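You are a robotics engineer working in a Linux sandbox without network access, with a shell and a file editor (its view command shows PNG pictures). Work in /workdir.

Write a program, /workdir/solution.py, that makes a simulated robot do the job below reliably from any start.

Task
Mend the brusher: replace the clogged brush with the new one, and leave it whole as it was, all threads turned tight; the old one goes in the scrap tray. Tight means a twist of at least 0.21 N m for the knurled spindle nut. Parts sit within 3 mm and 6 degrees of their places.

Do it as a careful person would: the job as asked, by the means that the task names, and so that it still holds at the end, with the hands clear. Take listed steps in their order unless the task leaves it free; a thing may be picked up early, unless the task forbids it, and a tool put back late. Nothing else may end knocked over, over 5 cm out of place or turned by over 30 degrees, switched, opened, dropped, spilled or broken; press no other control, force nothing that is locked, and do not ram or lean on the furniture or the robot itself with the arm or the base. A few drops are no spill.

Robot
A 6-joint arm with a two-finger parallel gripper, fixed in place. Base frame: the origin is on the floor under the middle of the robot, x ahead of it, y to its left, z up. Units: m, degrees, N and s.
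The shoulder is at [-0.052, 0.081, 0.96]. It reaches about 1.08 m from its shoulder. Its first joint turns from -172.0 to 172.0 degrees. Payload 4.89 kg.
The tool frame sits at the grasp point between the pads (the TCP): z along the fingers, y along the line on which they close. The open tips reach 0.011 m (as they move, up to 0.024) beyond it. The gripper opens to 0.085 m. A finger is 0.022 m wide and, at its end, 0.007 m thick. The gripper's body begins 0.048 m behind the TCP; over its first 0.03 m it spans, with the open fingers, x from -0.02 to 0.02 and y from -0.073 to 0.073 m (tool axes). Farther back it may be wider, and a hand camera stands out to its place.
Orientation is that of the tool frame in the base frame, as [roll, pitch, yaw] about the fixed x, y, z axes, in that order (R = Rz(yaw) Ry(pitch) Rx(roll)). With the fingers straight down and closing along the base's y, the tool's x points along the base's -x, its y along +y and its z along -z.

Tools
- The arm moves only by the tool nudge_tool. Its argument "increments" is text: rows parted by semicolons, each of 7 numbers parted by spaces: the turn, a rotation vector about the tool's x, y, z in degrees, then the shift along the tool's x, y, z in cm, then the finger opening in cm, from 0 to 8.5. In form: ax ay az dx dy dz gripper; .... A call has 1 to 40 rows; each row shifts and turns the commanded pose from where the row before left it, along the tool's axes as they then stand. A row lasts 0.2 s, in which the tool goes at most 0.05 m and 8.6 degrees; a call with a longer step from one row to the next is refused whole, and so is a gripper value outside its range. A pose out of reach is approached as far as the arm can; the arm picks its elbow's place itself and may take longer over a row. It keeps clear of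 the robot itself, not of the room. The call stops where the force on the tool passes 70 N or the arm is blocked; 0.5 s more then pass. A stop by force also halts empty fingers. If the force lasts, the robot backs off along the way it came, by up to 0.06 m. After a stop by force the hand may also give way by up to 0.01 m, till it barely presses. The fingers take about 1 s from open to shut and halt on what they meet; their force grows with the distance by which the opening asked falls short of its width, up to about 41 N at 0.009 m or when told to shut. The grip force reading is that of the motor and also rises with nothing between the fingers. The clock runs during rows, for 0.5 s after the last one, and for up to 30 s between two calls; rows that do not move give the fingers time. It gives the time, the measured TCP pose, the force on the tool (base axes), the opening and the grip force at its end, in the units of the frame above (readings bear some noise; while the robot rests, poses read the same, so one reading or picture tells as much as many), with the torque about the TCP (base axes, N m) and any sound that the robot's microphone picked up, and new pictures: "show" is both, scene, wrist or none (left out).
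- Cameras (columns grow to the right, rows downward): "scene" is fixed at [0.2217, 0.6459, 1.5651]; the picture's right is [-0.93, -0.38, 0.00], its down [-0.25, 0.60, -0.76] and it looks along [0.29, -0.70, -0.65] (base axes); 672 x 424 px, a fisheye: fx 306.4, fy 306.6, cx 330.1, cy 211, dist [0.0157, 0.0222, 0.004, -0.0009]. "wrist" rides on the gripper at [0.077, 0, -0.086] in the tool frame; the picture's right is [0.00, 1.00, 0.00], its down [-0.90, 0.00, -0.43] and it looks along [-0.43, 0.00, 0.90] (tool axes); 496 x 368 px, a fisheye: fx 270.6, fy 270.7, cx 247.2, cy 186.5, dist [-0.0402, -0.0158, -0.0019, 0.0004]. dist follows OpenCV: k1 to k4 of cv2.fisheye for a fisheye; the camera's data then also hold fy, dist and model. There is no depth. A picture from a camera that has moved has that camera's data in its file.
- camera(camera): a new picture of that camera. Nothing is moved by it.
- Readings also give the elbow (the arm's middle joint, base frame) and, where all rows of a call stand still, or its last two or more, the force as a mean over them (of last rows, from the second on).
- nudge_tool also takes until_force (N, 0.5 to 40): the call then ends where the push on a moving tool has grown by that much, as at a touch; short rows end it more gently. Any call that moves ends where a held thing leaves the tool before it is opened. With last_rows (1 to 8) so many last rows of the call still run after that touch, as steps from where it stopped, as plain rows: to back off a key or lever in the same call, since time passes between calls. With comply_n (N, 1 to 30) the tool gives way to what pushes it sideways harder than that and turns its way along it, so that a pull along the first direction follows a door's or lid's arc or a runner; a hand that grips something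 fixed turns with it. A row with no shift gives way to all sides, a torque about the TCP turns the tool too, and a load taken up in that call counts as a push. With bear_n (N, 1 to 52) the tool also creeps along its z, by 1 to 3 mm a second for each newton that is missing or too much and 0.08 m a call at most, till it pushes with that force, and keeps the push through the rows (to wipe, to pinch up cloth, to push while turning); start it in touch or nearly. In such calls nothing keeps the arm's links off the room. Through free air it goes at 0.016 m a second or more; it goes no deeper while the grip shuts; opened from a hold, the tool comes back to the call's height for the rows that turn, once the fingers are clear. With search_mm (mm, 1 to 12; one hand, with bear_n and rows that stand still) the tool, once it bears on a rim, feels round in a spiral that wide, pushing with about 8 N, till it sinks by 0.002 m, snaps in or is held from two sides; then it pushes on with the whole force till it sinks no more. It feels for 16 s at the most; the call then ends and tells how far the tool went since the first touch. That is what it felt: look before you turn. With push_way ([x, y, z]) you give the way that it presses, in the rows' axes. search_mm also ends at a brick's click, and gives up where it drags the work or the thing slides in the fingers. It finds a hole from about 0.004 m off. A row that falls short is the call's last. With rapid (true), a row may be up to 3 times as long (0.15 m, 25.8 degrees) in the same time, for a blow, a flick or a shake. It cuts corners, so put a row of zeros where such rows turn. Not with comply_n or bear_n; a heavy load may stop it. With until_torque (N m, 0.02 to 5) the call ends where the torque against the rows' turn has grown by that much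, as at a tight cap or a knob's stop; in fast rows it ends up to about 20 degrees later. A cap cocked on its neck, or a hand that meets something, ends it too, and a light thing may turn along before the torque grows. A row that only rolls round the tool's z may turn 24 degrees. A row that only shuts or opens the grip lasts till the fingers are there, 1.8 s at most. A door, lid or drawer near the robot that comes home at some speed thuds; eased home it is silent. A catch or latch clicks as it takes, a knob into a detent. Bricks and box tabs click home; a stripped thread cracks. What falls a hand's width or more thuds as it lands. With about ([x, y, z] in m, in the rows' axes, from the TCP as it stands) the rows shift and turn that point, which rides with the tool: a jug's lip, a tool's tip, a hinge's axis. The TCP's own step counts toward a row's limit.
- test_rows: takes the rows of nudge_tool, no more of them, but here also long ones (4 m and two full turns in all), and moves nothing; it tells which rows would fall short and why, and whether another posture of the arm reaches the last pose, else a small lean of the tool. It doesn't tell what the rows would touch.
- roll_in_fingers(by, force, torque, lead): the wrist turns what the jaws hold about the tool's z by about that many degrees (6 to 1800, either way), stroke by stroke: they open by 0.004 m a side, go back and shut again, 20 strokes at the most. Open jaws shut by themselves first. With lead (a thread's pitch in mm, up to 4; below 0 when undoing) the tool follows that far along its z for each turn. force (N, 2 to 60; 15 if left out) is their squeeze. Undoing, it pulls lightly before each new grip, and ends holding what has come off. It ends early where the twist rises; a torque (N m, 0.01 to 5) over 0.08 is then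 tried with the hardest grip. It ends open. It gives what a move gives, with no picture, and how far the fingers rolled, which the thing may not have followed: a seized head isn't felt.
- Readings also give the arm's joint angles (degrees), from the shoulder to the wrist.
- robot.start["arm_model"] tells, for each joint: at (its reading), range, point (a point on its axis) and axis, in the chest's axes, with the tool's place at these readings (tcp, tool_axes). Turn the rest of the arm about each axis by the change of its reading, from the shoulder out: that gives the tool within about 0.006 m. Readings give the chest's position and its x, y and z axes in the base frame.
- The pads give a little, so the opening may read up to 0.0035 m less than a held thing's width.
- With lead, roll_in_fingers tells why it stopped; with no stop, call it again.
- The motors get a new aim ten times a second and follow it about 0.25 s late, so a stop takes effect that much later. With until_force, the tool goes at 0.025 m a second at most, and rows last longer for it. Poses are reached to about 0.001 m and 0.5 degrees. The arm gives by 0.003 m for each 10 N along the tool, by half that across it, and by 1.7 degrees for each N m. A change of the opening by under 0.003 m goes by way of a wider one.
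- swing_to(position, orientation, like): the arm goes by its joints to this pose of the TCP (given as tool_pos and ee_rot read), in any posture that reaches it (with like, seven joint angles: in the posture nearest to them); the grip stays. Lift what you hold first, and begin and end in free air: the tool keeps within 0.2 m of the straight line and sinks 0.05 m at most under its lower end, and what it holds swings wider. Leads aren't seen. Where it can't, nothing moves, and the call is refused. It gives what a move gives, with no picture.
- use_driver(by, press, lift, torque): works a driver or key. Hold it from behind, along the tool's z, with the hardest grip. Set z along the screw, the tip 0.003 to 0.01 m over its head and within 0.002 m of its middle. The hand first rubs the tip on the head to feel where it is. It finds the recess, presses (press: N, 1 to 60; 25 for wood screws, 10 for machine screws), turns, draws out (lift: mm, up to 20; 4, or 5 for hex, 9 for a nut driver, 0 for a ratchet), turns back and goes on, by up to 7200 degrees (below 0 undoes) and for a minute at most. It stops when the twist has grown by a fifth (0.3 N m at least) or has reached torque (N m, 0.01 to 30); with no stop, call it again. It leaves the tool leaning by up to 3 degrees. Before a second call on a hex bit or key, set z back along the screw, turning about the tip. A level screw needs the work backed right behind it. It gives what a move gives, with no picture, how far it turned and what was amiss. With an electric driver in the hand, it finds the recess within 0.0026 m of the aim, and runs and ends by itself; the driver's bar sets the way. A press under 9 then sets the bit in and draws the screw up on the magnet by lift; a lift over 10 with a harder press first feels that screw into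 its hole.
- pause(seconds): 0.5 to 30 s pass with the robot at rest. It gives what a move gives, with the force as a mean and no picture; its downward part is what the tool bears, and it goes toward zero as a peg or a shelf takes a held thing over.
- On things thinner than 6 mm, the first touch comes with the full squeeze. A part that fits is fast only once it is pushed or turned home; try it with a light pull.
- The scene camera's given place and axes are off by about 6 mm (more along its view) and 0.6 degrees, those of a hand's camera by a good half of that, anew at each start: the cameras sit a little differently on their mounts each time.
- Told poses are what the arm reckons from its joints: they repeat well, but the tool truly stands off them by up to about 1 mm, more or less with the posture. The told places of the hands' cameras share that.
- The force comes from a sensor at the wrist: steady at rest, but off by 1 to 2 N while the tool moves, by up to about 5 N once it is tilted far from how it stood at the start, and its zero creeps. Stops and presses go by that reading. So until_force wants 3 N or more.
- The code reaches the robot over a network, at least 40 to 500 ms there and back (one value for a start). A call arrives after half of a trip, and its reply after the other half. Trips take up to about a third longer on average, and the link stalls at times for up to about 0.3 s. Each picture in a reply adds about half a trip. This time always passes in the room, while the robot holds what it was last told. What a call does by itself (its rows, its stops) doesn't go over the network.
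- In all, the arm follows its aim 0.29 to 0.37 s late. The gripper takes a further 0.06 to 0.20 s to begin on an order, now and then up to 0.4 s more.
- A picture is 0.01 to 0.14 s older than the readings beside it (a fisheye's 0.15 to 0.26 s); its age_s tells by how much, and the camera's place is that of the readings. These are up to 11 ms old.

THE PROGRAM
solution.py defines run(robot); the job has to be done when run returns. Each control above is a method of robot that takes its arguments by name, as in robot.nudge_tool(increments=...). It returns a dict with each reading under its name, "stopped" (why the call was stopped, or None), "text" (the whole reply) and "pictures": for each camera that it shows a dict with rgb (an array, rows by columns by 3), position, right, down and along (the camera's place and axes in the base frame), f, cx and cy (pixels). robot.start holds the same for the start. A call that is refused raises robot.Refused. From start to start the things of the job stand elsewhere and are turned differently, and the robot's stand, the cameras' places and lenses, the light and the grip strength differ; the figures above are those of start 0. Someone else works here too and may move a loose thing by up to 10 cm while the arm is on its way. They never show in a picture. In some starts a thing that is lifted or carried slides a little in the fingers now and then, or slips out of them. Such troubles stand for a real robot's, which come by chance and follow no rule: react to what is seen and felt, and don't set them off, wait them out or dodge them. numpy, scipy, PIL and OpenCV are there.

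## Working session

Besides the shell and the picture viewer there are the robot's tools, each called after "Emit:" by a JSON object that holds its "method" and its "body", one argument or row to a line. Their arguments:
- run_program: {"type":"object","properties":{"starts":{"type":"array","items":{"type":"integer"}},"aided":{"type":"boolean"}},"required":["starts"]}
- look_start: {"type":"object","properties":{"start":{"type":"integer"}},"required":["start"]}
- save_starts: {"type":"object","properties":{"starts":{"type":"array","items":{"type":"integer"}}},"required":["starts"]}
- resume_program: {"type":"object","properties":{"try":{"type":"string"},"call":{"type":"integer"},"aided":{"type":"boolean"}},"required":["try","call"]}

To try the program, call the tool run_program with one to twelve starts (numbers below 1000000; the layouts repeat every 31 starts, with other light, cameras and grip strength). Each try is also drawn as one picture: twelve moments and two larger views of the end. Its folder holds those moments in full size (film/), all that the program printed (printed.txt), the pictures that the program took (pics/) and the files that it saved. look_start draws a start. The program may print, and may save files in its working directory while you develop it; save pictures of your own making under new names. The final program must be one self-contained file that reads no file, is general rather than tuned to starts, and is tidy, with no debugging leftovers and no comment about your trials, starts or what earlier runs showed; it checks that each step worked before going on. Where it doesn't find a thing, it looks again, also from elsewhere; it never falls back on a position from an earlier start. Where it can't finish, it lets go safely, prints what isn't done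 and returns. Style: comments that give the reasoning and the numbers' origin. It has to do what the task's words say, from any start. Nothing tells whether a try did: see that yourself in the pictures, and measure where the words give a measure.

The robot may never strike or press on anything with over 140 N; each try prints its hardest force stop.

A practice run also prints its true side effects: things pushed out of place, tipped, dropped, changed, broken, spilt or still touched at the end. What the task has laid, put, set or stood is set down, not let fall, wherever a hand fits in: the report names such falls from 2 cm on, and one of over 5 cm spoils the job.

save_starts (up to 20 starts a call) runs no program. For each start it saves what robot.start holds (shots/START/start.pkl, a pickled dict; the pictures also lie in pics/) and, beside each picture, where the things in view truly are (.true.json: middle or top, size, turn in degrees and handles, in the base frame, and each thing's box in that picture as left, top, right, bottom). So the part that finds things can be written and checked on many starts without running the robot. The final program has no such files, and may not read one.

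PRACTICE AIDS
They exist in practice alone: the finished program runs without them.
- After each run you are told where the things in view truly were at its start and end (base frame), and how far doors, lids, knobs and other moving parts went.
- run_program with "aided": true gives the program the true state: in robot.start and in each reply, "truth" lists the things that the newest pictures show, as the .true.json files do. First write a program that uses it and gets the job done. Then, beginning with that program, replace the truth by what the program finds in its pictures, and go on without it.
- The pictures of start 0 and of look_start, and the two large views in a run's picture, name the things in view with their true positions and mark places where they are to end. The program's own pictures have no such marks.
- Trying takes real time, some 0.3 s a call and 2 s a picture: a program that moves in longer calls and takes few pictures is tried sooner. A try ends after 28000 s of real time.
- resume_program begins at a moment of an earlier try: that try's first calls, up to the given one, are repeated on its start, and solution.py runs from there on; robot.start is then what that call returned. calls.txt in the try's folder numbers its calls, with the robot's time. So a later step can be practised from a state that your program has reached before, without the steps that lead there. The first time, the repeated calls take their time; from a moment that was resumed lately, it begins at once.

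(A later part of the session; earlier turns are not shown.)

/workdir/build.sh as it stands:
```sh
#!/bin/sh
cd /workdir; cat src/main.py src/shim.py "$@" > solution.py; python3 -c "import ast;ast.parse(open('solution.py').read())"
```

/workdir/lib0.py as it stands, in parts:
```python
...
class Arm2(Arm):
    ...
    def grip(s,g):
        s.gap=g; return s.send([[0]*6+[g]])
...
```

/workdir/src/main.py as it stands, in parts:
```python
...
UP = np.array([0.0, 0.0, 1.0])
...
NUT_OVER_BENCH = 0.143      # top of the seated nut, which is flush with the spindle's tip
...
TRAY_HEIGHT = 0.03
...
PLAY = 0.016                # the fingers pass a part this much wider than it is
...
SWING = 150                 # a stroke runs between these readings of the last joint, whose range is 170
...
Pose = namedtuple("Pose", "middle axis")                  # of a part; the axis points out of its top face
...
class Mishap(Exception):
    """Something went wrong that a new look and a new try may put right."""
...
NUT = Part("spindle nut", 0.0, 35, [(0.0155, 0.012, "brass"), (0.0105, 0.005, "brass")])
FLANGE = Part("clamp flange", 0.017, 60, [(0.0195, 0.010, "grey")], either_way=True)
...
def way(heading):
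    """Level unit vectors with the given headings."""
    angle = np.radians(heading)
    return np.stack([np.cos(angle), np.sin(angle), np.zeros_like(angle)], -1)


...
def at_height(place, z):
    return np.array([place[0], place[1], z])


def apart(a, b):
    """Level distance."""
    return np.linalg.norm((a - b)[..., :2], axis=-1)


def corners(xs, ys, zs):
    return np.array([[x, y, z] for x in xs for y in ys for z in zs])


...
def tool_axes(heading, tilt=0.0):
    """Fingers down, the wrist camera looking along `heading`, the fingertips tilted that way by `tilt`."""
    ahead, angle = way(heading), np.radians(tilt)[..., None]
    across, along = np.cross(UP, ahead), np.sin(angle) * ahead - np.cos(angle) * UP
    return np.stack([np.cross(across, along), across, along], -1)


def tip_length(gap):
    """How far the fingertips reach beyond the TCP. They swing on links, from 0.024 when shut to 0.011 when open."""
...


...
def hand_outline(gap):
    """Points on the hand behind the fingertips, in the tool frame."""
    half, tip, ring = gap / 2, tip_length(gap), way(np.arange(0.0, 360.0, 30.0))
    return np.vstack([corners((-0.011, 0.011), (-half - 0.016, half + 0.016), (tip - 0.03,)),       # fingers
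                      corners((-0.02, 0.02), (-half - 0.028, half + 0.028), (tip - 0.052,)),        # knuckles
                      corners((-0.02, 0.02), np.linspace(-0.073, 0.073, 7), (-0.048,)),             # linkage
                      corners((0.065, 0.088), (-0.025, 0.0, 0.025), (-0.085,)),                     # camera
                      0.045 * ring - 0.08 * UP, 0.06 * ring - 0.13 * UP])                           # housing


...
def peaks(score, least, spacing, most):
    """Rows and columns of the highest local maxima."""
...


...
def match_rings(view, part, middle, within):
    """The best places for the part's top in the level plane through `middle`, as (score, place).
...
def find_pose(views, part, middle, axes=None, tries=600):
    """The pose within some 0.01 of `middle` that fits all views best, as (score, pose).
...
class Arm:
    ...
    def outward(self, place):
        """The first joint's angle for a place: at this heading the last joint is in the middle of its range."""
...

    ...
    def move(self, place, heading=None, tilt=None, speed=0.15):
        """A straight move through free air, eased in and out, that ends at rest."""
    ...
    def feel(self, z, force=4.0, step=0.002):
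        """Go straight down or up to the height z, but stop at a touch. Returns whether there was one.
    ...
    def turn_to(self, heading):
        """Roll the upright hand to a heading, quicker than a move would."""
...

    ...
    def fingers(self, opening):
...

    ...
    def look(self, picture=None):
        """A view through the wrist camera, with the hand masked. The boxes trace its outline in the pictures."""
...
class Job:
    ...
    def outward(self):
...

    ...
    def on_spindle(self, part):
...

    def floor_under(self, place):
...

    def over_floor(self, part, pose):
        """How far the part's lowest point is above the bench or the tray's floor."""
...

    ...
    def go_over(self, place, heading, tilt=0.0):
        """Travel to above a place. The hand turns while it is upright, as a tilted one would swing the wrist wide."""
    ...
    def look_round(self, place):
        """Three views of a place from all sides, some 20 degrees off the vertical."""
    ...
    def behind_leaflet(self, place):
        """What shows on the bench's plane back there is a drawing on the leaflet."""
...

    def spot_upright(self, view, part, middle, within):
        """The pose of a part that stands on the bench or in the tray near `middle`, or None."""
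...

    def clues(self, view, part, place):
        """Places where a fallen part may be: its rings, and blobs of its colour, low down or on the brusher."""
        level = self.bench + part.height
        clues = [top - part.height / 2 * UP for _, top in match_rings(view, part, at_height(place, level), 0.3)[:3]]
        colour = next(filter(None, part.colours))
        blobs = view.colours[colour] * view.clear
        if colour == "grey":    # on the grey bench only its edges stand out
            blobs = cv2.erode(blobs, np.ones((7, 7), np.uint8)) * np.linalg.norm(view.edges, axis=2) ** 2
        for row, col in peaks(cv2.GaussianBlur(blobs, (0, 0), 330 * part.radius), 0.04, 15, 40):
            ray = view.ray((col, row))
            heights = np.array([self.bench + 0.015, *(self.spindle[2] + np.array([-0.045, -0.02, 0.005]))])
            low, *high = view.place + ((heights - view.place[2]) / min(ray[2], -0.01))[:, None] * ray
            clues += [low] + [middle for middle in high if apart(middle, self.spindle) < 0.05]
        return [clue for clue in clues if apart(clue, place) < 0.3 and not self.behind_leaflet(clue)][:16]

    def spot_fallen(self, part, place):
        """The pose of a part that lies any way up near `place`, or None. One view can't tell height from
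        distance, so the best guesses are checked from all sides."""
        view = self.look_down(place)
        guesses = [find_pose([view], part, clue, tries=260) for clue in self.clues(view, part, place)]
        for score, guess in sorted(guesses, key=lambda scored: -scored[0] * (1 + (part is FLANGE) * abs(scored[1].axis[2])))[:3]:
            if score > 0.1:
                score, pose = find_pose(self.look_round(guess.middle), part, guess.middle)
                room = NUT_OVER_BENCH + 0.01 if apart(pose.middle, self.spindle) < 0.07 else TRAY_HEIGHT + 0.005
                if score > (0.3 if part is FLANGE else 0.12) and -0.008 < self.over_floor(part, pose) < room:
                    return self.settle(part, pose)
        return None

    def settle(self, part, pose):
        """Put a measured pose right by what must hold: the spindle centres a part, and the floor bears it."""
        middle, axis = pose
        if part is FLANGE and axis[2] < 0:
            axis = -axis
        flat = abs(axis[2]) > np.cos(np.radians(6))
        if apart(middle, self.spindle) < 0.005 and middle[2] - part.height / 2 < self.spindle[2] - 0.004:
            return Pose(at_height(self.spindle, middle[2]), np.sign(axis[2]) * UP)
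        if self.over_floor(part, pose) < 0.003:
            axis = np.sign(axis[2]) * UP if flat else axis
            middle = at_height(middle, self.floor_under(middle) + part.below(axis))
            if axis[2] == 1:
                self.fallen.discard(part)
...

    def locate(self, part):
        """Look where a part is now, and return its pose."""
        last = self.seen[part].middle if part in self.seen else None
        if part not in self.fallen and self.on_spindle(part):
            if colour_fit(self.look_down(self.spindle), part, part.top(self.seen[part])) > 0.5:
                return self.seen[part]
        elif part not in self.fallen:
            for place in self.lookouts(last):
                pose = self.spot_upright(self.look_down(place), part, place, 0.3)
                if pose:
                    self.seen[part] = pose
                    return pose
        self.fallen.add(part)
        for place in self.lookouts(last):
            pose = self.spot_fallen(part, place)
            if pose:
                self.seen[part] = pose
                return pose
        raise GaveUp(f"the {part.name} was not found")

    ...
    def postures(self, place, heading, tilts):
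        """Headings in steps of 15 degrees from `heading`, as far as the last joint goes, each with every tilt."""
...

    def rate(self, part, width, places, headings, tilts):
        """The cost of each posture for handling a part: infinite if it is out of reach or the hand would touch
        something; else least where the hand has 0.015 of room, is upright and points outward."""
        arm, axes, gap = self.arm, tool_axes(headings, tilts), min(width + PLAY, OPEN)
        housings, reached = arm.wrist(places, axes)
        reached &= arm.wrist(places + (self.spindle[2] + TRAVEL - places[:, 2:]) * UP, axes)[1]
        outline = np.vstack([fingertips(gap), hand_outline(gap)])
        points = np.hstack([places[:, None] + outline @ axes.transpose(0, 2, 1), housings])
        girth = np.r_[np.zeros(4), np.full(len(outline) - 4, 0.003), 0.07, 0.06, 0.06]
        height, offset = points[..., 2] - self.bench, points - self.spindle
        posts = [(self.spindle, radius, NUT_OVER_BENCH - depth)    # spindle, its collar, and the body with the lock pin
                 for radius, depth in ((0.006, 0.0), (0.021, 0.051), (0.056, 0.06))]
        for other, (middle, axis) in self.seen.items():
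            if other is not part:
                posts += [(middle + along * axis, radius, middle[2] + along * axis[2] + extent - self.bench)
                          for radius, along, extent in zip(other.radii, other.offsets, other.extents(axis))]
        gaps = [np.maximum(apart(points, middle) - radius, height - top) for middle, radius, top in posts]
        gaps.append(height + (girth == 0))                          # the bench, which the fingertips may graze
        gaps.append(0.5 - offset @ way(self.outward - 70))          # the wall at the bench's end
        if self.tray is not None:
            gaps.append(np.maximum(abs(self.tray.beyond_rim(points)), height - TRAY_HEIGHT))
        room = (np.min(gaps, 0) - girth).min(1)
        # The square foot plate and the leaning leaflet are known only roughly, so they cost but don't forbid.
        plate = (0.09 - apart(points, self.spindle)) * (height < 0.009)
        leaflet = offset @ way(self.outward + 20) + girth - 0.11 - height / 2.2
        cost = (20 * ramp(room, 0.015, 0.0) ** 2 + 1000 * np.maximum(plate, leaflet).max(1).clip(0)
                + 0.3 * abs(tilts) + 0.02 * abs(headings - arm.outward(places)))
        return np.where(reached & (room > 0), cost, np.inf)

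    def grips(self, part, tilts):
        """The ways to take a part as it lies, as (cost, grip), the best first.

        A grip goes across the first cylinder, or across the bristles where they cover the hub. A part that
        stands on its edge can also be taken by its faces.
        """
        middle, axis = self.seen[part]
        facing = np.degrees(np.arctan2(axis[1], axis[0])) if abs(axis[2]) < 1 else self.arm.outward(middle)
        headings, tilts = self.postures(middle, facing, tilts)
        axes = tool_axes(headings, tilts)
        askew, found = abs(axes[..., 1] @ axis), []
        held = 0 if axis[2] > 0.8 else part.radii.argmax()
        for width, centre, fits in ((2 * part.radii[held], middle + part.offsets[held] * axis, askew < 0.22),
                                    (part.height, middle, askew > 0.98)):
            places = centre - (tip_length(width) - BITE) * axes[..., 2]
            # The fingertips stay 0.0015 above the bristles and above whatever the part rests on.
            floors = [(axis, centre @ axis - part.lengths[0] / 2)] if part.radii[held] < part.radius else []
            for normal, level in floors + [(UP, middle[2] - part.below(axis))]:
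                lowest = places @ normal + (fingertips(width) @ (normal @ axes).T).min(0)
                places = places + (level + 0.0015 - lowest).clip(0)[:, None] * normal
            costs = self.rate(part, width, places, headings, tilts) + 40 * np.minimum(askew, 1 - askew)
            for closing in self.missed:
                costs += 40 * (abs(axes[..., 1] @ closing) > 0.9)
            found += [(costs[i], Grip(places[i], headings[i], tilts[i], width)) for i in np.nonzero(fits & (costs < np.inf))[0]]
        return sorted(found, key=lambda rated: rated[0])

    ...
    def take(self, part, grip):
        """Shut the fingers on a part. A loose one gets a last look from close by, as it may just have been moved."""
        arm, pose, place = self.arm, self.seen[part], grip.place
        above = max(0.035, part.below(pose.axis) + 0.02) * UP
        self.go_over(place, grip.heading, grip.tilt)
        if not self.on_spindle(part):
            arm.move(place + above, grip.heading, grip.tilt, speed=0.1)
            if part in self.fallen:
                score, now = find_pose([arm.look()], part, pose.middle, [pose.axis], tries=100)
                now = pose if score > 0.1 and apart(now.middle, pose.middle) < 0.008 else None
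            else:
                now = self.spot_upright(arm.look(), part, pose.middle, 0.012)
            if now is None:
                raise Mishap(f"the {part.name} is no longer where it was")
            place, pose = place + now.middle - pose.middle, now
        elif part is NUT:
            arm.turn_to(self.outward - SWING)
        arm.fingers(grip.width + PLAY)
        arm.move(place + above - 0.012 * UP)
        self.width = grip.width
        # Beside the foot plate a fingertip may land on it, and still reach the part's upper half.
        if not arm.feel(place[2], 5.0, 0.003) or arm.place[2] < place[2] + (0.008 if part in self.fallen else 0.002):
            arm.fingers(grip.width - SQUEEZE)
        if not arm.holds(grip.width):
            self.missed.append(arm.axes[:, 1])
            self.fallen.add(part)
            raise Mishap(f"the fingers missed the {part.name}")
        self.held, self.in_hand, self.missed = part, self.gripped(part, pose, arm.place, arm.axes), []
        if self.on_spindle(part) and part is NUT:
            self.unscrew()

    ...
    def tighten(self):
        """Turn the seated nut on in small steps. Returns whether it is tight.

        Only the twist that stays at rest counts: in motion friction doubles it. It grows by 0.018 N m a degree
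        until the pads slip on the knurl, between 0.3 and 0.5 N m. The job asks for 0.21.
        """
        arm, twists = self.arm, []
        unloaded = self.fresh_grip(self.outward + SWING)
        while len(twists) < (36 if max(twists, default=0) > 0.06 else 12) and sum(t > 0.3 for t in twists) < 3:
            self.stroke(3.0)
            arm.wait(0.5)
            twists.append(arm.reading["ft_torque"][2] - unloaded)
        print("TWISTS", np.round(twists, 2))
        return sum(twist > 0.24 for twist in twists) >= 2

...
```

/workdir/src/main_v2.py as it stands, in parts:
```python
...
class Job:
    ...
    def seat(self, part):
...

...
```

```bash
cd /workdir && cp src/main.py src/main_v3.py && python3 - <<'E'
s=open('src/main.py').read()
def rep(a,b):
    global s
    assert s.count(a)==1,(s.count(a),a)
    s=s.replace(a,b)
rep('''    """Points on the hand behind the fingertips, in the tool frame."""
    half, tip, ring = gap / 2, tip_length(gap), way(np.arange(0.0, 360.0, 30.0))
    return np.vstack([corners((-0.011, 0.011), (-half - 0.016, half + 0.016), (tip - 0.03,)),       # fingers
                      corners((-0.02, 0.02), (-half - 0.028, half + 0.028), (tip - 0.052,)),        # knuckles
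                      corners((-0.02, 0.02), np.linspace(-0.073, 0.073, 7), (-0.048,)),             # linkage
                      corners((0.065, 0.088), (-0.025, 0.0, 0.025), (-0.085,)),                     # camera
                      0.045 * ring - 0.08 * UP, 0.06 * ring - 0.13 * UP])                           # housing
''','''    """Points on the hand behind the fingertips, in the tool frame: so close that the spindle fits between no two."""
    half, tip, ring = gap / 2, tip_length(gap), way(np.arange(0.0, 360.0, 15.0))
    depth = np.linspace(-0.02, 0.02, 4)
    return np.vstack([corners((-0.011, 0.011), (-half - 0.016, half + 0.016), (tip - 0.03,)),            # fingers
                      corners(depth, (-half - 0.028, half + 0.028), (tip - 0.052,)),                     # knuckles
                      corners(depth, np.linspace(-0.073, 0.073, 11), (-0.048,)),                         # linkage
                      corners(np.linspace(0.032, 0.092, 5), np.linspace(-0.03, 0.03, 5), (-0.08,)),      # camera
                      0.045 * ring - 0.08 * UP, 0.06 * ring - 0.13 * UP])                                # housing
''')
a=s.index('    def clues(self'); b=s.index('    def locate(self')
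s=s[:a]+'''    def clues(self, view, part, place):
        """Places where a fallen part may be: its rings, and blobs of its colour, low down or on the brusher."""
        level = self.bench + part.height
        clues = [top - part.height / 2 * UP for _, top in match_rings(view, part, at_height(place, level), 0.3)[:3]]
        colour = next(filter(None, part.colours))
        blobs = view.colours[colour] * view.clear
        if colour == "grey":    # on the grey bench only its edges stand out
            blobs = cv2.erode(blobs, np.ones((7, 7), np.uint8)) * np.linalg.norm(view.edges, axis=2) ** 2
        for row, col in peaks(cv2.GaussianBlur(blobs, (0, 0), 330 * part.radius), 0.04, 15, 40):
            ray = view.ray((col, row))
            heights = np.array([self.bench + 0.015, *(self.spindle[2] + np.array([-0.045, -0.02, 0.005]))])
            low, *high = view.place + ((heights - view.place[2]) / min(ray[2], -0.01))[:, None] * ray
            clues += [low] + [middle for middle in high if apart(middle, self.spindle) < 0.05]
        return [clue for clue in clues if apart(clue, place) < 0.25 and not self.behind_leaflet(clue)][:16]

    def may_rest(self, part, pose):
        """Whether a part can lie at that height: on bench, tray or brusher, and on the spindle no lower than its
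        seat. That tells the flange from the spindle's collar, which looks the same."""
        off = apart(pose.middle, self.spindle)
        lowest = NUT_OVER_BENCH - part.seat - part.height if off < 0.01 else 0.0
        highest = NUT_OVER_BENCH if off < 0.07 else TRAY_HEIGHT
        return lowest - 0.008 < self.over_floor(part, pose) < highest + 0.008

    def spot_fallen(self, part, place):
        """The pose of a part that lies any way up near `place`, or None. One view can't tell height from distance,
        so three are fitted together, and three more are then taken round the best guess."""
        views, clues = self.look_round(place), []
        for clue in (clue for view in views for clue in self.clues(view, part, place)):
            if all(np.linalg.norm(clue - other) > 0.008 for other in clues):
                clues.append(clue)
        guesses = [find_pose(views, part, clue, tries=260) for clue in clues]
        score, guess = max((scored for scored in guesses if self.may_rest(part, scored[1])),
                           key=lambda scored: scored[0], default=(0.0, None))
        least = 0.4 if part is FLANGE else 0.16    # it scores 0.6 and the others 0.2 to 0.45; mistakes half of that
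        if score < least / 2:
            return None
        score, pose = find_pose(self.look_round(guess.middle), part, guess.middle)
        return self.settle(part, pose) if score > least and self.may_rest(part, pose) else None

    def settle(self, part, pose):
        """Put a measured pose right by what must hold: the spindle centres a part, and the floor levels it.
        The lowest thing to lean on is the foot plate, 0.008 high."""
        middle, axis = pose
        if part is FLANGE and axis[2] < 0:
            axis = -axis
        level = np.sign(axis[2]) * UP
        if apart(middle, self.spindle) < 0.005 and middle[2] - part.height / 2 < self.spindle[2] - 0.004:
            return Pose(at_height(self.spindle, middle[2]), level)
        if self.over_floor(part, pose) < 0.003 and 2 * part.radius * np.hypot(*axis[:2]) < 0.007:
            if axis[2] > 0:
                self.fallen.discard(part)
            return Pose(at_height(middle, self.floor_under(middle) + part.height / 2), level)
        return Pose(middle, axis)

'''+s[b:]
rep('''        # The square foot plate and the leaning leaflet are known only roughly, so they cost but don't forbid.
        plate = (0.09 - apart(points, self.spindle)) * (height < 0.009)
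''','''        # The square foot plate, the cable behind it and the leaning leaflet are known only roughly:
        # they cost, but don't forbid.
        plate = (0.09 - apart(points, self.spindle)) * (height < np.where(offset @ way(self.outward) > 0.04, 0.04, 0.009))
''')
a=s.index('        A grip goes across the first cylinder'); b=s.index('            places = centre - (tip_length')
s=s[:a]+'''        A grip goes across the first cylinder. A fallen part can also be taken across its widest one, or by its
        faces if it stands on its edge.
        """
        middle, axis = self.seen[part]
        facing = np.degrees(np.arctan2(axis[1], axis[0])) if abs(axis[2]) < 1 else self.arm.outward(middle)
        headings, tilts = self.postures(middle, facing, tilts)
        axes = tool_axes(headings, tilts)
        askew, widest, found = abs(axes[..., 1] @ axis), part.radii.argmax(), []
        holds = [(2 * part.rim, part.offsets[0], (askew < 0.22) & (widest == 0 or axis[2] > 0.8), 0)]
        if part in self.fallen:
            holds += [(2 * part.radius, part.offsets[widest], (askew < 0.22) & (widest > 0), 15),
                      (part.height, 0.0, askew > 0.98, 0)]
        for width, offset, fits, dislike in holds:
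            centre = middle + offset * axis
'''+s[b:]
rep('''            floors = [(axis, centre @ axis - part.lengths[0] / 2)] if part.radii[held] < part.radius else []
''','''            floors = [(axis, centre @ axis - part.lengths[0] / 2)] if widest > 0 and width == 2 * part.rim else []
''')
rep('''+ 40 * np.minimum(askew, 1 - askew)
''','''+ 100 * np.minimum(askew, 1 - askew) + dislike
''')
a=s.index('        self.go_over(place, grip.heading, grip.tilt)\n        if not self.on_spindle(part):'); b=s.index('        # Beside the foot plate a fingertip')
s=s[:a]+'''        self.go_over(place, grip.heading, grip.tilt)
        self.width = grip.width
        arm.fingers(grip.width + PLAY)
        if self.on_spindle(part):
            if part is NUT:
                arm.turn_to(self.outward - SWING)
        elif part in self.fallen:    # it may lie where there is little room
            if arm.feel((place + above)[2], 6.0, 0.004):
                self.missed.append(arm.axes[:, 1])
                raise Mishap(f"the way to the {part.name} is blocked")
            arm.move(place + above, grip.heading, grip.tilt)
            score, now = find_pose([arm.look()], part, pose.middle, [pose.axis], tries=100)
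            if score < 0.1 or apart(now.middle, pose.middle) > 0.008:
                raise Mishap(f"the {part.name} is no longer where it was")
        else:
            arm.move(place + above, grip.heading, grip.tilt, speed=0.1)
            now = self.spot_upright(arm.look(), part, pose.middle, 0.012)
            if now is None:
                raise Mishap(f"the {part.name} is no longer where it was")
            place, pose = place + now.middle - pose.middle, now
        arm.move(place + above - 0.012 * UP)
'''+s[b:]
open('src/main.py','w').write(s)
E
./build.sh; grep -n "def grips" -A36 src/main.py
```

```text
940:    def grips(self, part, tilts):
941-        """The ways to take a part as it lies, as (cost, grip), the best first.
942-
943-        A grip goes across the first cylinder. A fallen part can also be taken across its widest one, or by its
944-        faces if it stands on its edge.
945-        """
946-        middle, axis = self.seen[part]
947-        facing = np.degrees(np.arctan2(axis[1], axis[0])) if abs(axis[2]) < 1 else self.arm.outward(middle)
948-        headings, tilts = self.postures(middle, facing, tilts)
949-        axes = tool_axes(headings, tilts)
950-        askew, widest, found = abs(axes[..., 1] @ axis), part.radii.argmax(), []
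951-        holds = [(2 * part.rim, part.offsets[0], (askew < 0.22) & (widest == 0 or axis[2] > 0.8), 0)]
952-        if part in self.fallen:
953-            holds += [(2 * part.radius, part.offsets[widest], (askew < 0.22) & (widest > 0), 15),
954-                      (part.height, 0.0, askew > 0.98, 0)]
955-        for width, offset, fits, dislike in holds:
956-            centre = middle + offset * axis
957-            places = centre - (tip_length(width) - BITE) * axes[..., 2]
958-            # The fingertips stay 0.0015 above the bristles and above whatever the part rests on.
959-            floors = [(axis, centre @ axis - part.lengths[0] / 2)] if widest > 0 and width == 2 * part.rim else []
960-            for normal, level in floors + [(UP, middle[2] - part.below(axis))]:
961-                lowest = places @ normal + (fingertips(width) @ (normal @ axes).T).min(0)
962-                places = places + (level + 0.0015 - lowest).clip(0)[:, None] * normal
963-            costs = self.rate(part, width, places, headings, tilts) + 100 * np.minimum(askew, 1 - askew) + dislike
964-            for closing in self.missed:
965-                costs += 40 * (abs(axes[..., 1] @ closing) > 0.9)
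966-            found += [(costs[i], Grip(places[i], headings[i], tilts[i], width)) for i in np.nonzero(fits & (costs < np.inf))[0]]
967-        return sorted(found, key=lambda rated: rated[0])
968-
969-    @staticmethod
970-    def gripped(part, pose, place, axes):
971-        """A part's pose in the tool frame once the fingers have shut: they centre it and set it square."""
972-        middle, axis = axes.T @ (pose.middle - place), axes.T @ pose.axis
973-        return Pose(middle * [1, 0, 1], unit(axis * ([0, 1, 0] if abs(axis[1]) > 0.7 else [1, 0, 1])))
974-
975-    def landing(self, part, in_hand, width, heading, spot):
976-        """The best posture for setting a held part down at `spot`, as (cost, grip).
```

Emit:
{"method": "run_program", "body": {
  "starts": [1,5,2],
  "aided": true
}}

```text
start 1: the program ran to its end; ended at 582 s after 305 calls; force stops 0; side effects: none; picture: runs/024_start1/film.png
truly, at the start (base frame, m): new brush middle [0.846, 0.306, 0.752], turned 73.0 degrees; clamp flange middle [0.776, 0.423, 0.861], turned -45.0 degrees; knurled spindle nut middle [0.776, 0.423, 0.874], turned -45.0 degrees; clogged brush middle [0.776, 0.423, 0.844], turned -45.0 degrees; scrap tray top [0.689, 0.578, 0.744], turned -65.0 degrees
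truly, at the end (base frame, m): new brush middle [0.776, 0.423, 0.844], turned 91.0 degrees; clamp flange middle [0.776, 0.423, 0.861], turned -52.0 degrees; knurled spindle nut middle [0.776, 0.423, 0.874], turned -127.0 degrees; clogged brush middle [0.69, 0.573, 0.756], turned -33.0 degrees; scrap tray top [0.689, 0.578, 0.744], turned -65.0 degrees; scrap tray middle [0.689, 0.578, 0.755], turned -65.0 degrees; leaflet middle [0.965, 0.661, 0.873], turned -28.0 degrees; yellow plug middle [0.409, 0.692, 0.747], turned -45.0 degrees; red plug middle [0.409, 0.748, 0.747], turned -45.0 degrees; blue plug middle [0.352, 0.635, 0.747], turned -45.0 degrees; green plug middle [0.352, 0.692, 0.747], turned -45.0 degrees
Trying again: the new brush is no longer where it was.
INHAND new brush [-0.3  0.1 -0. ]
SEAT new brush -0.0
INHAND clamp flange [-0.3  0.1  0. ]
SEAT clamp flange -0.0
INHAND spindle nut [-0.3  0.  -0. ]
TWISTS [ 0.12  0.18  0.29  0.3   0.29  0.35  0.32  0.19  0.22  0.14  0.08 -0.12
 -0.09 -0.12  0.21  0.23  0.37]
SEAT spindle nut 0.1
Done: the new brush is fitted, the nut is tight and the clogged brush is in the tray.
END clock 582.2 calls 305

start 5: the program ran to its end; ended at 590 s after 308 calls; force stops 0; side effects: none; picture: runs/024_start5/film.png
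truly, at the start (base frame, m): new brush middle [0.747, 0.312, 0.752], turned -105.0 degrees; clamp flange middle [0.741, 0.458, 0.861], turned -45.0 degrees; knurled spindle nut middle [0.741, 0.458, 0.874], turned -45.0 degrees; clogged brush middle [0.741, 0.458, 0.844], turned -45.0 degrees; scrap tray top [0.556, 0.503, 0.744], turned -27.0 degrees
truly, at the end (base frame, m): new brush middle [0.741, 0.459, 0.844], turned -51.0 degrees; clamp flange middle [0.742, 0.458, 0.861], turned -36.0 degrees; clogged brush middle [0.555, 0.503, 0.756], turned -36.0 degrees; scrap tray top [0.556, 0.503, 0.744], turned -27.0 degrees; scrap tray middle [0.556, 0.503, 0.755], turned -27.0 degrees; yellow plug middle [0.373, 0.727, 0.747], turned -45.0 degrees; blue plug middle [0.317, 0.671, 0.747], turned -45.0 degrees; green plug middle [0.317, 0.727, 0.747], turned -45.0 degrees; red plug middle [0.373, 0.784, 0.747], turned -45.0 degrees
Trying again: the new brush is no longer where it was.
INHAND new brush [ 0.9 -0.1 -0. ]
SEAT new brush 0.2
INHAND clamp flange [ 0.7 -0.1 -0. ]
SEAT clamp flange 0.2
INHAND spindle nut [ 0.9 -0.2 -0. ]
TWISTS [ 0.08  0.09  0.25  0.24  0.3   0.37  0.28  0.23  0.31  0.25  0.2   0.04
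  0.02 -0.13 -0.11 -0.09  0.28  0.37]
SEAT spindle nut 0.2
Done: the new brush is fitted, the nut is tight and the clogged brush is in the tray.
END clock 589.7 calls 308

start 2: the program ran to its end; ended at 640 s after 332 calls; force stops 0; side effects: none; picture: runs/024_start2/film.png
truly, at the start (base frame, m): new brush middle [0.767, 0.323, 0.752], turned 1.0 degrees; clamp flange middle [0.741, 0.458, 0.861], turned -45.0 degrees; clogged brush middle [0.741, 0.458, 0.844], turned -45.0 degrees; scrap tray top [0.578, 0.554, 0.744], turned -28.0 degrees
truly, at the end (base frame, m): new brush middle [0.741, 0.458, 0.844], turned -59.0 degrees; clamp flange middle [0.741, 0.458, 0.861], turned -49.0 degrees; knurled spindle nut middle [0.741, 0.458, 0.874], turned -117.0 degrees; clogged brush middle [0.58, 0.554, 0.756], turned -35.0 degrees; scrap tray top [0.578, 0.554, 0.744], turned -28.0 degrees; scrap tray middle [0.578, 0.554, 0.755], turned -28.0 degrees; yellow plug middle [0.373, 0.727, 0.747], turned -45.0 degrees; blue plug middle [0.317, 0.671, 0.747], turned -45.0 degrees; leaflet middle [0.906, 0.646, 0.873], turned -41.0 degrees; red plug middle [0.373, 0.784, 0.747], turned -45.0 degrees; green plug middle [0.317, 0.727, 0.747], turned -45.0 degrees
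INHAND new brush [0.8 0.  0. ]
Trying again: stopped in row 11: the held thing left the tool; the commanded pose is now the measured one.
INHAND new brush [ 0.7 -0.   0. ]
SEAT new brush 0.2
INHAND clamp flange [ 0.4 -0.1 -0. ]
SEAT clamp flange -0.0
INHAND spindle nut [ 1.  -0.2 -0. ]
TWISTS [ 0.13  0.19  0.32  0.24  0.16  0.13  0.12  0.11  0.03 -0.1  -0.16  0.07
  0.21  0.37  0.36]
SEAT spindle nut 0.2
Done: the new brush is fitted, the nut is tight and the clogged brush is in the tray.
END clock 639.8 calls 332
```

```bash
cd /workdir && grep -A42 ">> tighten" runs/024_start2/log.txt | cut -c1-200; grep "seconds" runs/024_start*/log.txt | grep "g=0.08" | sed 's/.*T=//; s/g=.*//' | tr '\n' ' '
```

```text
>> tighten 
  #285 t=575.6 n=1  p=[0.7408, 0.459, 0.8925] e=[-179.9, -0.2, -69.7] F=[0.2, 0.4, 0.2] T=[-0.06, 0.04, 0.0] g=0.0429/0.0 j6=-85.6  
  #286 t=577.2 n=4  p=[0.7406, 0.459, 0.8923] e=[-180.0, -0.2, -5.0] F=[0.6, 0.1, 0.2] T=[-0.01, 0.09, 0.01] g=0.0429/0.0 j6=-150.4  
  #287 t=578.5 n=3  p=[0.7406, 0.459, 0.8923] e=[-180.0, -0.2, -5.1] F=[0.5, 0.0, -0.1] T=[0.01, 0.07, 0.01] g=0.0429/0.1 j6=-150.3  
  #288 t=579.9 n=1  p=[0.7406, 0.4587, 0.8924] e=[-180.0, -0.2, -5.1] F=[-0.4, -1.7, 1.2] T=[-0.02, 0.13, 0.02] g=0.0316/38.8 j6=-150.3  
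  #289 t=581.1 n=2  p=[0.7406, 0.4587, 0.8924] e=[-180.0, -0.2, -7.3] F=[-0.4, -0.6, 1.1] T=[0.03, 0.0, 0.23] g=0.0316/38.4 j6=-148.1  
  #290 t=582.2 n=1 {'seconds': 0.5} p=[0.7406, 0.4587, 0.8924] e=[180.0, -0.1, -7.5] F=[-0.6, -0.3, 1.2] T=[0.08, -0.03, 0.14] g=0.0316/39.1 j6=-147.9  
  #291 t=583.4 n=2  p=[0.7406, 0.4587, 0.8924] e=[-180.0, -0.2, -10.4] F=[-0.1, -0.5, 0.7] T=[0.06, 0.09, 0.33] g=0.0316/38.6 j6=-145.0  
  #292 t=584.5 n=1 {'seconds': 0.5} p=[0.7406, 0.4587, 0.8924] e=[180.0, -0.2, -10.7] F=[0.5, 0.2, 0.4] T=[-0.16, 0.18, 0.2] g=0.0316/38.3 j6=-144.7  
  #293 t=585.6 n=2  p=[0.7406, 0.4587, 0.8924] e=[-180.0, -0.2, -13.0] F=[-0.5, -0.4, 1.1] T=[0.04, 0.05, 0.41] g=0.0316/38.9 j6=-142.3  
  #294 t=586.8 n=1 {'seconds': 0.5} p=[0.7406, 0.4587, 0.8924] e=[-180.0, -0.2, -13.4] F=[1.2, 1.2, 0.2] T=[0.01, -0.09, 0.33] g=0.0316/38.7 j6=-142.0  
  #295 t=587.9 n=2  p=[0.7406, 0.4587, 0.8923] e=[180.0, -0.2, -16.3] F=[0.2, 0.1, 0.0] T=[0.08, -0.05, 0.42] g=0.0316/38.7 j6=-139.1  
  #296 t=589.1 n=1 {'seconds': 0.5} p=[0.7406, 0.4587, 0.8923] e=[-180.0, -0.1, -16.6] F=[0.3, 0.7, 0.1] T=[0.15, -0.13, 0.25] g=0.0316/38.7 j6=-138.8  
  #297 t=590.3 n=2  p=[0.7406, 0.4588, 0.8923] e=[-180.0, -0.1, -19.4] F=[0.4, 0.2, 0.6] T=[-0.15, 0.16, 0.35] g=0.0319/38.3 j6=-136.0  
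  #298 t=591.4 n=1 {'seconds': 0.5} p=[0.7406, 0.4588, 0.8923] e=[180.0, -0.1, -19.6] F=[0.1, 0.4, 0.3] T=[-0.25, 0.15, 0.17] g=0.0319/38.4 j6=-135.8  
  #299 t=592.6 n=2  p=[0.7406, 0.4588, 0.8923] e=[180.0, -0.1, -22.5] F=[-0.7, 0.0, 1.0] T=[-0.05, 0.11, 0.28] g=0.0319/38.5 j6=-132.9  
  #300 t=593.7 n=1 {'seconds': 0.5} p=[0.7405, 0.4587, 0.8923] e=[180.0, -0.1, -22.7] F=[-0.6, -0.2, 1.0] T=[0.13, 0.03, 0.14] g=0.0319/39.1 j6=-132.6  
  #301 t=594.8 n=2  p=[0.7404, 0.4587, 0.8923] e=[-180.0, -0.1, -25.4] F=[-0.4, 0.1, 0.7] T=[0.02, 0.04, 0.27] g=0.0319/38.9 j6=-130.0  
  #302 t=596.0 n=1 {'seconds': 0.5} p=[0.7404, 0.4587, 0.8923] e=[180.0, -0.1, -25.6] F=[-0.5, 0.0, 0.2] T=[0.23, -0.1, 0.13] g=0.0319/39.1 j6=-129.8  
  #303 t=597.1 n=2  p=[0.7404, 0.4587, 0.8923] e=[180.0, -0.1, -28.4] F=[-0.2, 0.0, 0.4] T=[-0.09, 0.12, 0.19] g=0.0319/38.7 j6=-127.0  
  #304 t=598.3 n=1 {'seconds': 0.5} p=[0.7404, 0.4588, 0.8923] e=[-180.0, -0.1, -28.7] F=[-0.5, -0.2, 0.0] T=[0.11, -0.02, 0.12] g=0.0319/38.9 j6=-126.6  
  #305 t=599.4 n=2  p=[0.7404, 0.4588, 0.8923] e=[180.0, -0.1, -31.6] F=[0.6, 0.7, -0.3] T=[-0.01, 0.03, 0.16] g=0.0316/38.4 j6=-123.8  
  #306 t=600.6 n=1 {'seconds': 0.5} p=[0.7404, 0.4588, 0.8923] e=[180.0, 0.0, -31.8] F=[1.0, 1.0, 0.1] T=[0.1, -0.06, 0.04] g=0.0316/38.8 j6=-123.6  
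  #307 t=601.8 n=2  p=[0.7404, 0.4588, 0.8923] e=[-180.0, 0.0, -34.8] F=[0.1, 0.2, 1.3] T=[-0.08, 0.16, 0.06] g=0.0313/38.6 j6=-120.6  
  #308 t=602.9 n=1 {'seconds': 0.5} p=[0.7404, 0.4588, 0.8923] e=[-180.0, 0.0, -35.0] F=[0.1, -0.1, 1.3] T=[-0.08, 0.27, -0.09] g=0.0313/39.4 j6=-120.4  
  #309 t=604.1 n=2  p=[0.7405, 0.4588, 0.8923] e=[180.0, 0.0, -38.2] F=[0.4, 0.3, 0.3] T=[0.03, 0.03, -0.04] g=0.0307/39.1 j6=-117.2  
  #310 t=605.2 n=1 {'seconds': 0.5} p=[0.7405, 0.4588, 0.8922] e=[-180.0, 0.0, -38.4] F=[1.8, 0.8, 0.2] T=[-0.19, 0.19, -0.15] g=0.0307/38.8 j6=-117.0  
  #311 t=606.4 n=2  p=[0.7404, 0.4589, 0.8923] e=[180.0, 0.0, -40.8] F=[0.0, 0.1, 0.3] T=[0.01, -0.01, 0.19] g=0.0304/38.8 j6=-114.6  
  #312 t=607.5 n=1 {'seconds': 0.5} p=[0.7404, 0.4589, 0.8923] e=[180.0, 0.0, -41.1] F=[1.8, 0.9, 0.6] T=[-0.17, 0.15, 0.08] g=0.0304/39.1 j6=-114.3  
  #313 t=608.7 n=2  p=[0.7404, 0.4589, 0.8922] e=[-180.0, 0.0, -43.1] F=[-1.1, -0.7, 1.3] T=[0.09, -0.02, 0.42] g=0.0304/38.7 j6=-112.3  
  #314 t=609.8 n=1 {'seconds': 0.5} p=[0.7404, 0.4589, 0.8922] e=[180.0, 0.0, -43.5] F=[-1.5, -0.4, 1.1] T=[0.15, -0.15, 0.22] g=0.0304/38.7 j6=-111.9  
  #315 t=611.0 n=2  p=[0.7403, 0.4591, 0.8922] e=[180.0, 0.0, -46.0] F=[1.9, 0.7, 0.5] T=[-0.12, 0.32, 0.58] g=0.0307/38.4 j6=-109.4  
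  #316 t=612.1 n=1 {'seconds': 0.5} p=[0.7404, 0.4591, 0.8922] e=[-180.0, 0.0, -46.4] F=[0.7, 0.7, 0.1] T=[0.16, -0.29, 0.38] g=0.0307/38.3 j6=-109.0  
  #317 t=613.3 n=2  p=[0.7403, 0.4591, 0.8921] e=[-180.0, 0.0, -49.1] F=[-0.6, -0.2, 1.1] T=[0.02, -0.03, 0.59] g=0.0307/39.0 j6=-106.3  
  #318 t=614.4 n=1 {'seconds': 0.5} p=[0.7404, 0.4591, 0.8921] e=[180.0, 0.0, -49.5] F=[-0.7, 0.0, 0.8] T=[-0.12, 0.26, 0.37] g=0.0307/38.4 j6=-105.9  
TWISTS [ 0.13  0.19  0.32  0.24  0.16  0.13  0.12  0.11  0.03 -0.1  -0.16  0.07
  0.21  0.37  0.36]
  #319 t=615.8 n=1  p=[0.7404, 0.4591, 0.8921] e=[180.0, 0.0, -50.0] F=[0.7, 0.1, 0.0] T=[-0.03, 0.1, 0.01] g=0.0473/0.1 j6=-105.4  
  #320 t=617.5 n=5  p=[0.7408, 0.4586, 0.9422] e=[180.0, 0.0, -50.0] F=[0.5, -0.2, 0.3] T=[0.03, 0.08, 0.0] g=0.0473/0.0 j6=-105.4  
  #321 t=619.1 n=1  p=[0.7408, 0.4586, 0.9422] e=[180.0, 0.0, -50.0] F=[0.6, -0.4, 0.4] T=[0.06, 0.09, 0.01] g=0.0853/0.1 j6=-105.4  
>> is_seated  spindle nut
  #322 t=624.4 n=23  p=[0.7411, 0.4585, 0.9426] e=[-179.9, 0.1, -155.3] F=[0.2, 0.1, -0.1] T=[-0.02, 0.04, -0.01] g=0.0853/0.1 j6=-0.1  
  #323 t=626.4 n=1  p=[0.7411, 0.4585, 0.9426] e=[-179.9, 0.1, -155.3] F=[0.2, -0.3, -0.3] T=[0.03, 0.05, 0.0] g=0.0188/0.2 j6=-0.1  
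[-0.05, -0.04, 0.0]  [0.1, -0.02, -0.01]  [0.17, 0.01, 0.0]  [0.09, 0.02, -0.02]  [0.14, -0.03, -0.02]  [0.01, 0.0, 0.0]  [0.04, 0.0, 0.0]  [0.06, 0.02, 0.01]  [-0.01, 0.08, -0.01]  [0.07, -0.02, 0.01]  [-0.01, 0.05, 0.0]  [-0.01, 0.07, -0.01]  [0.02, 0.06, 0.01]  [0.02, 0.09, 0.0]  [-0.02, 0.04, 0.0]  [-0.03, 0.07, 0.01]  [-0.04, -0.09, 0.01]  [0.0, 0.01, -0.01]  [0.06, -0.09, 0.0]  [0.03, 0.0, -0.01]  [-0.03, -0.04, 0.01]  
```

View /workdir/runs/024_start2/film.png

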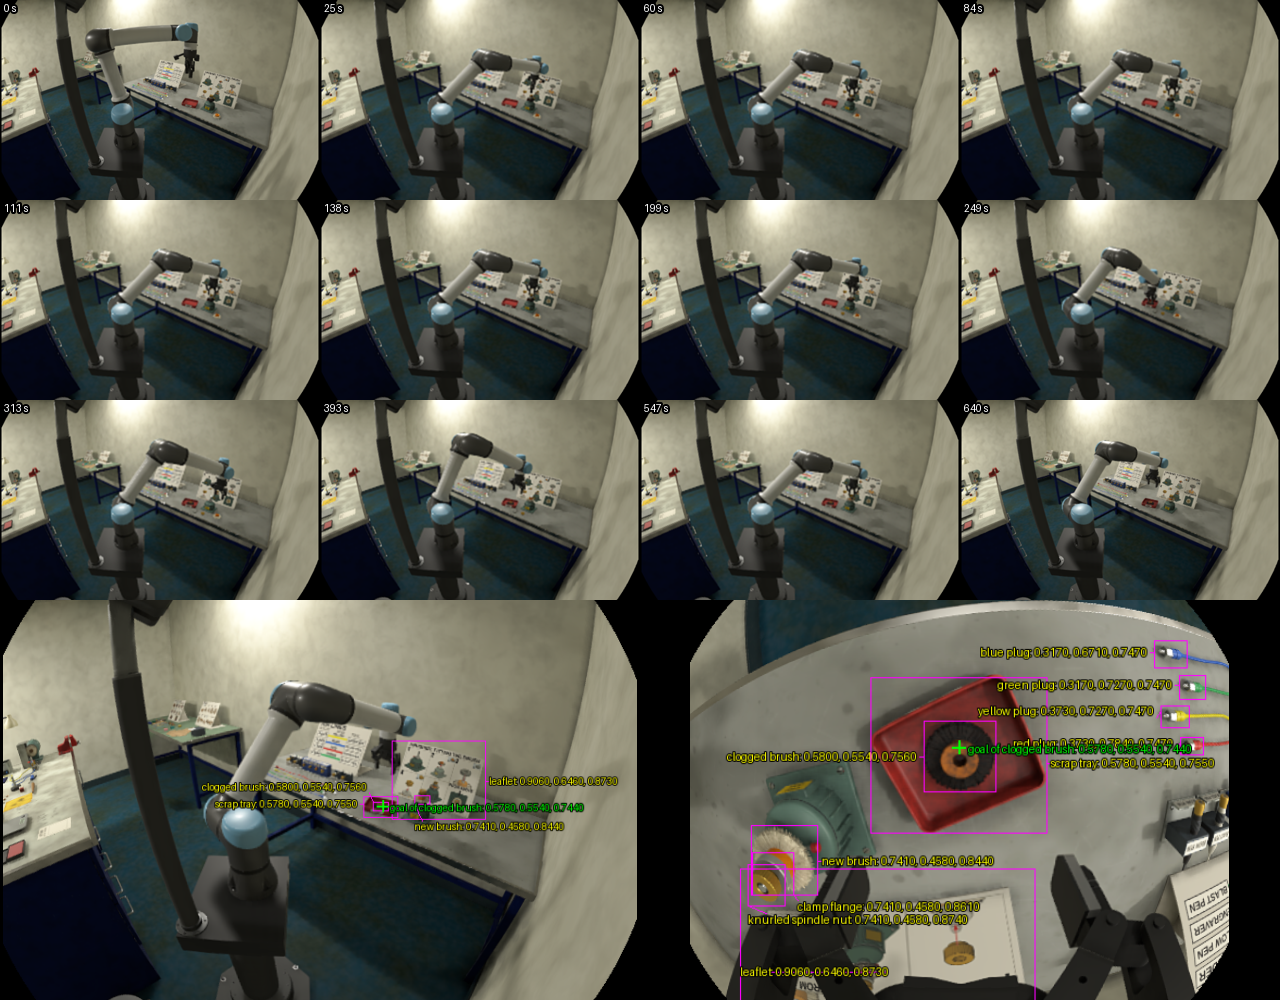

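```bash
cd /workdir && python3 - <<'E'
s=open('src/main.py').read()
a="sum(t > 0.3 for t in twists) < 3:"
assert a in s
s=s.replace(a,"sum(t > 0.3 for t in twists) < 2:")
open('src/main.py','w').write(s)
E
./build.sh
```

```text
(no output)
```

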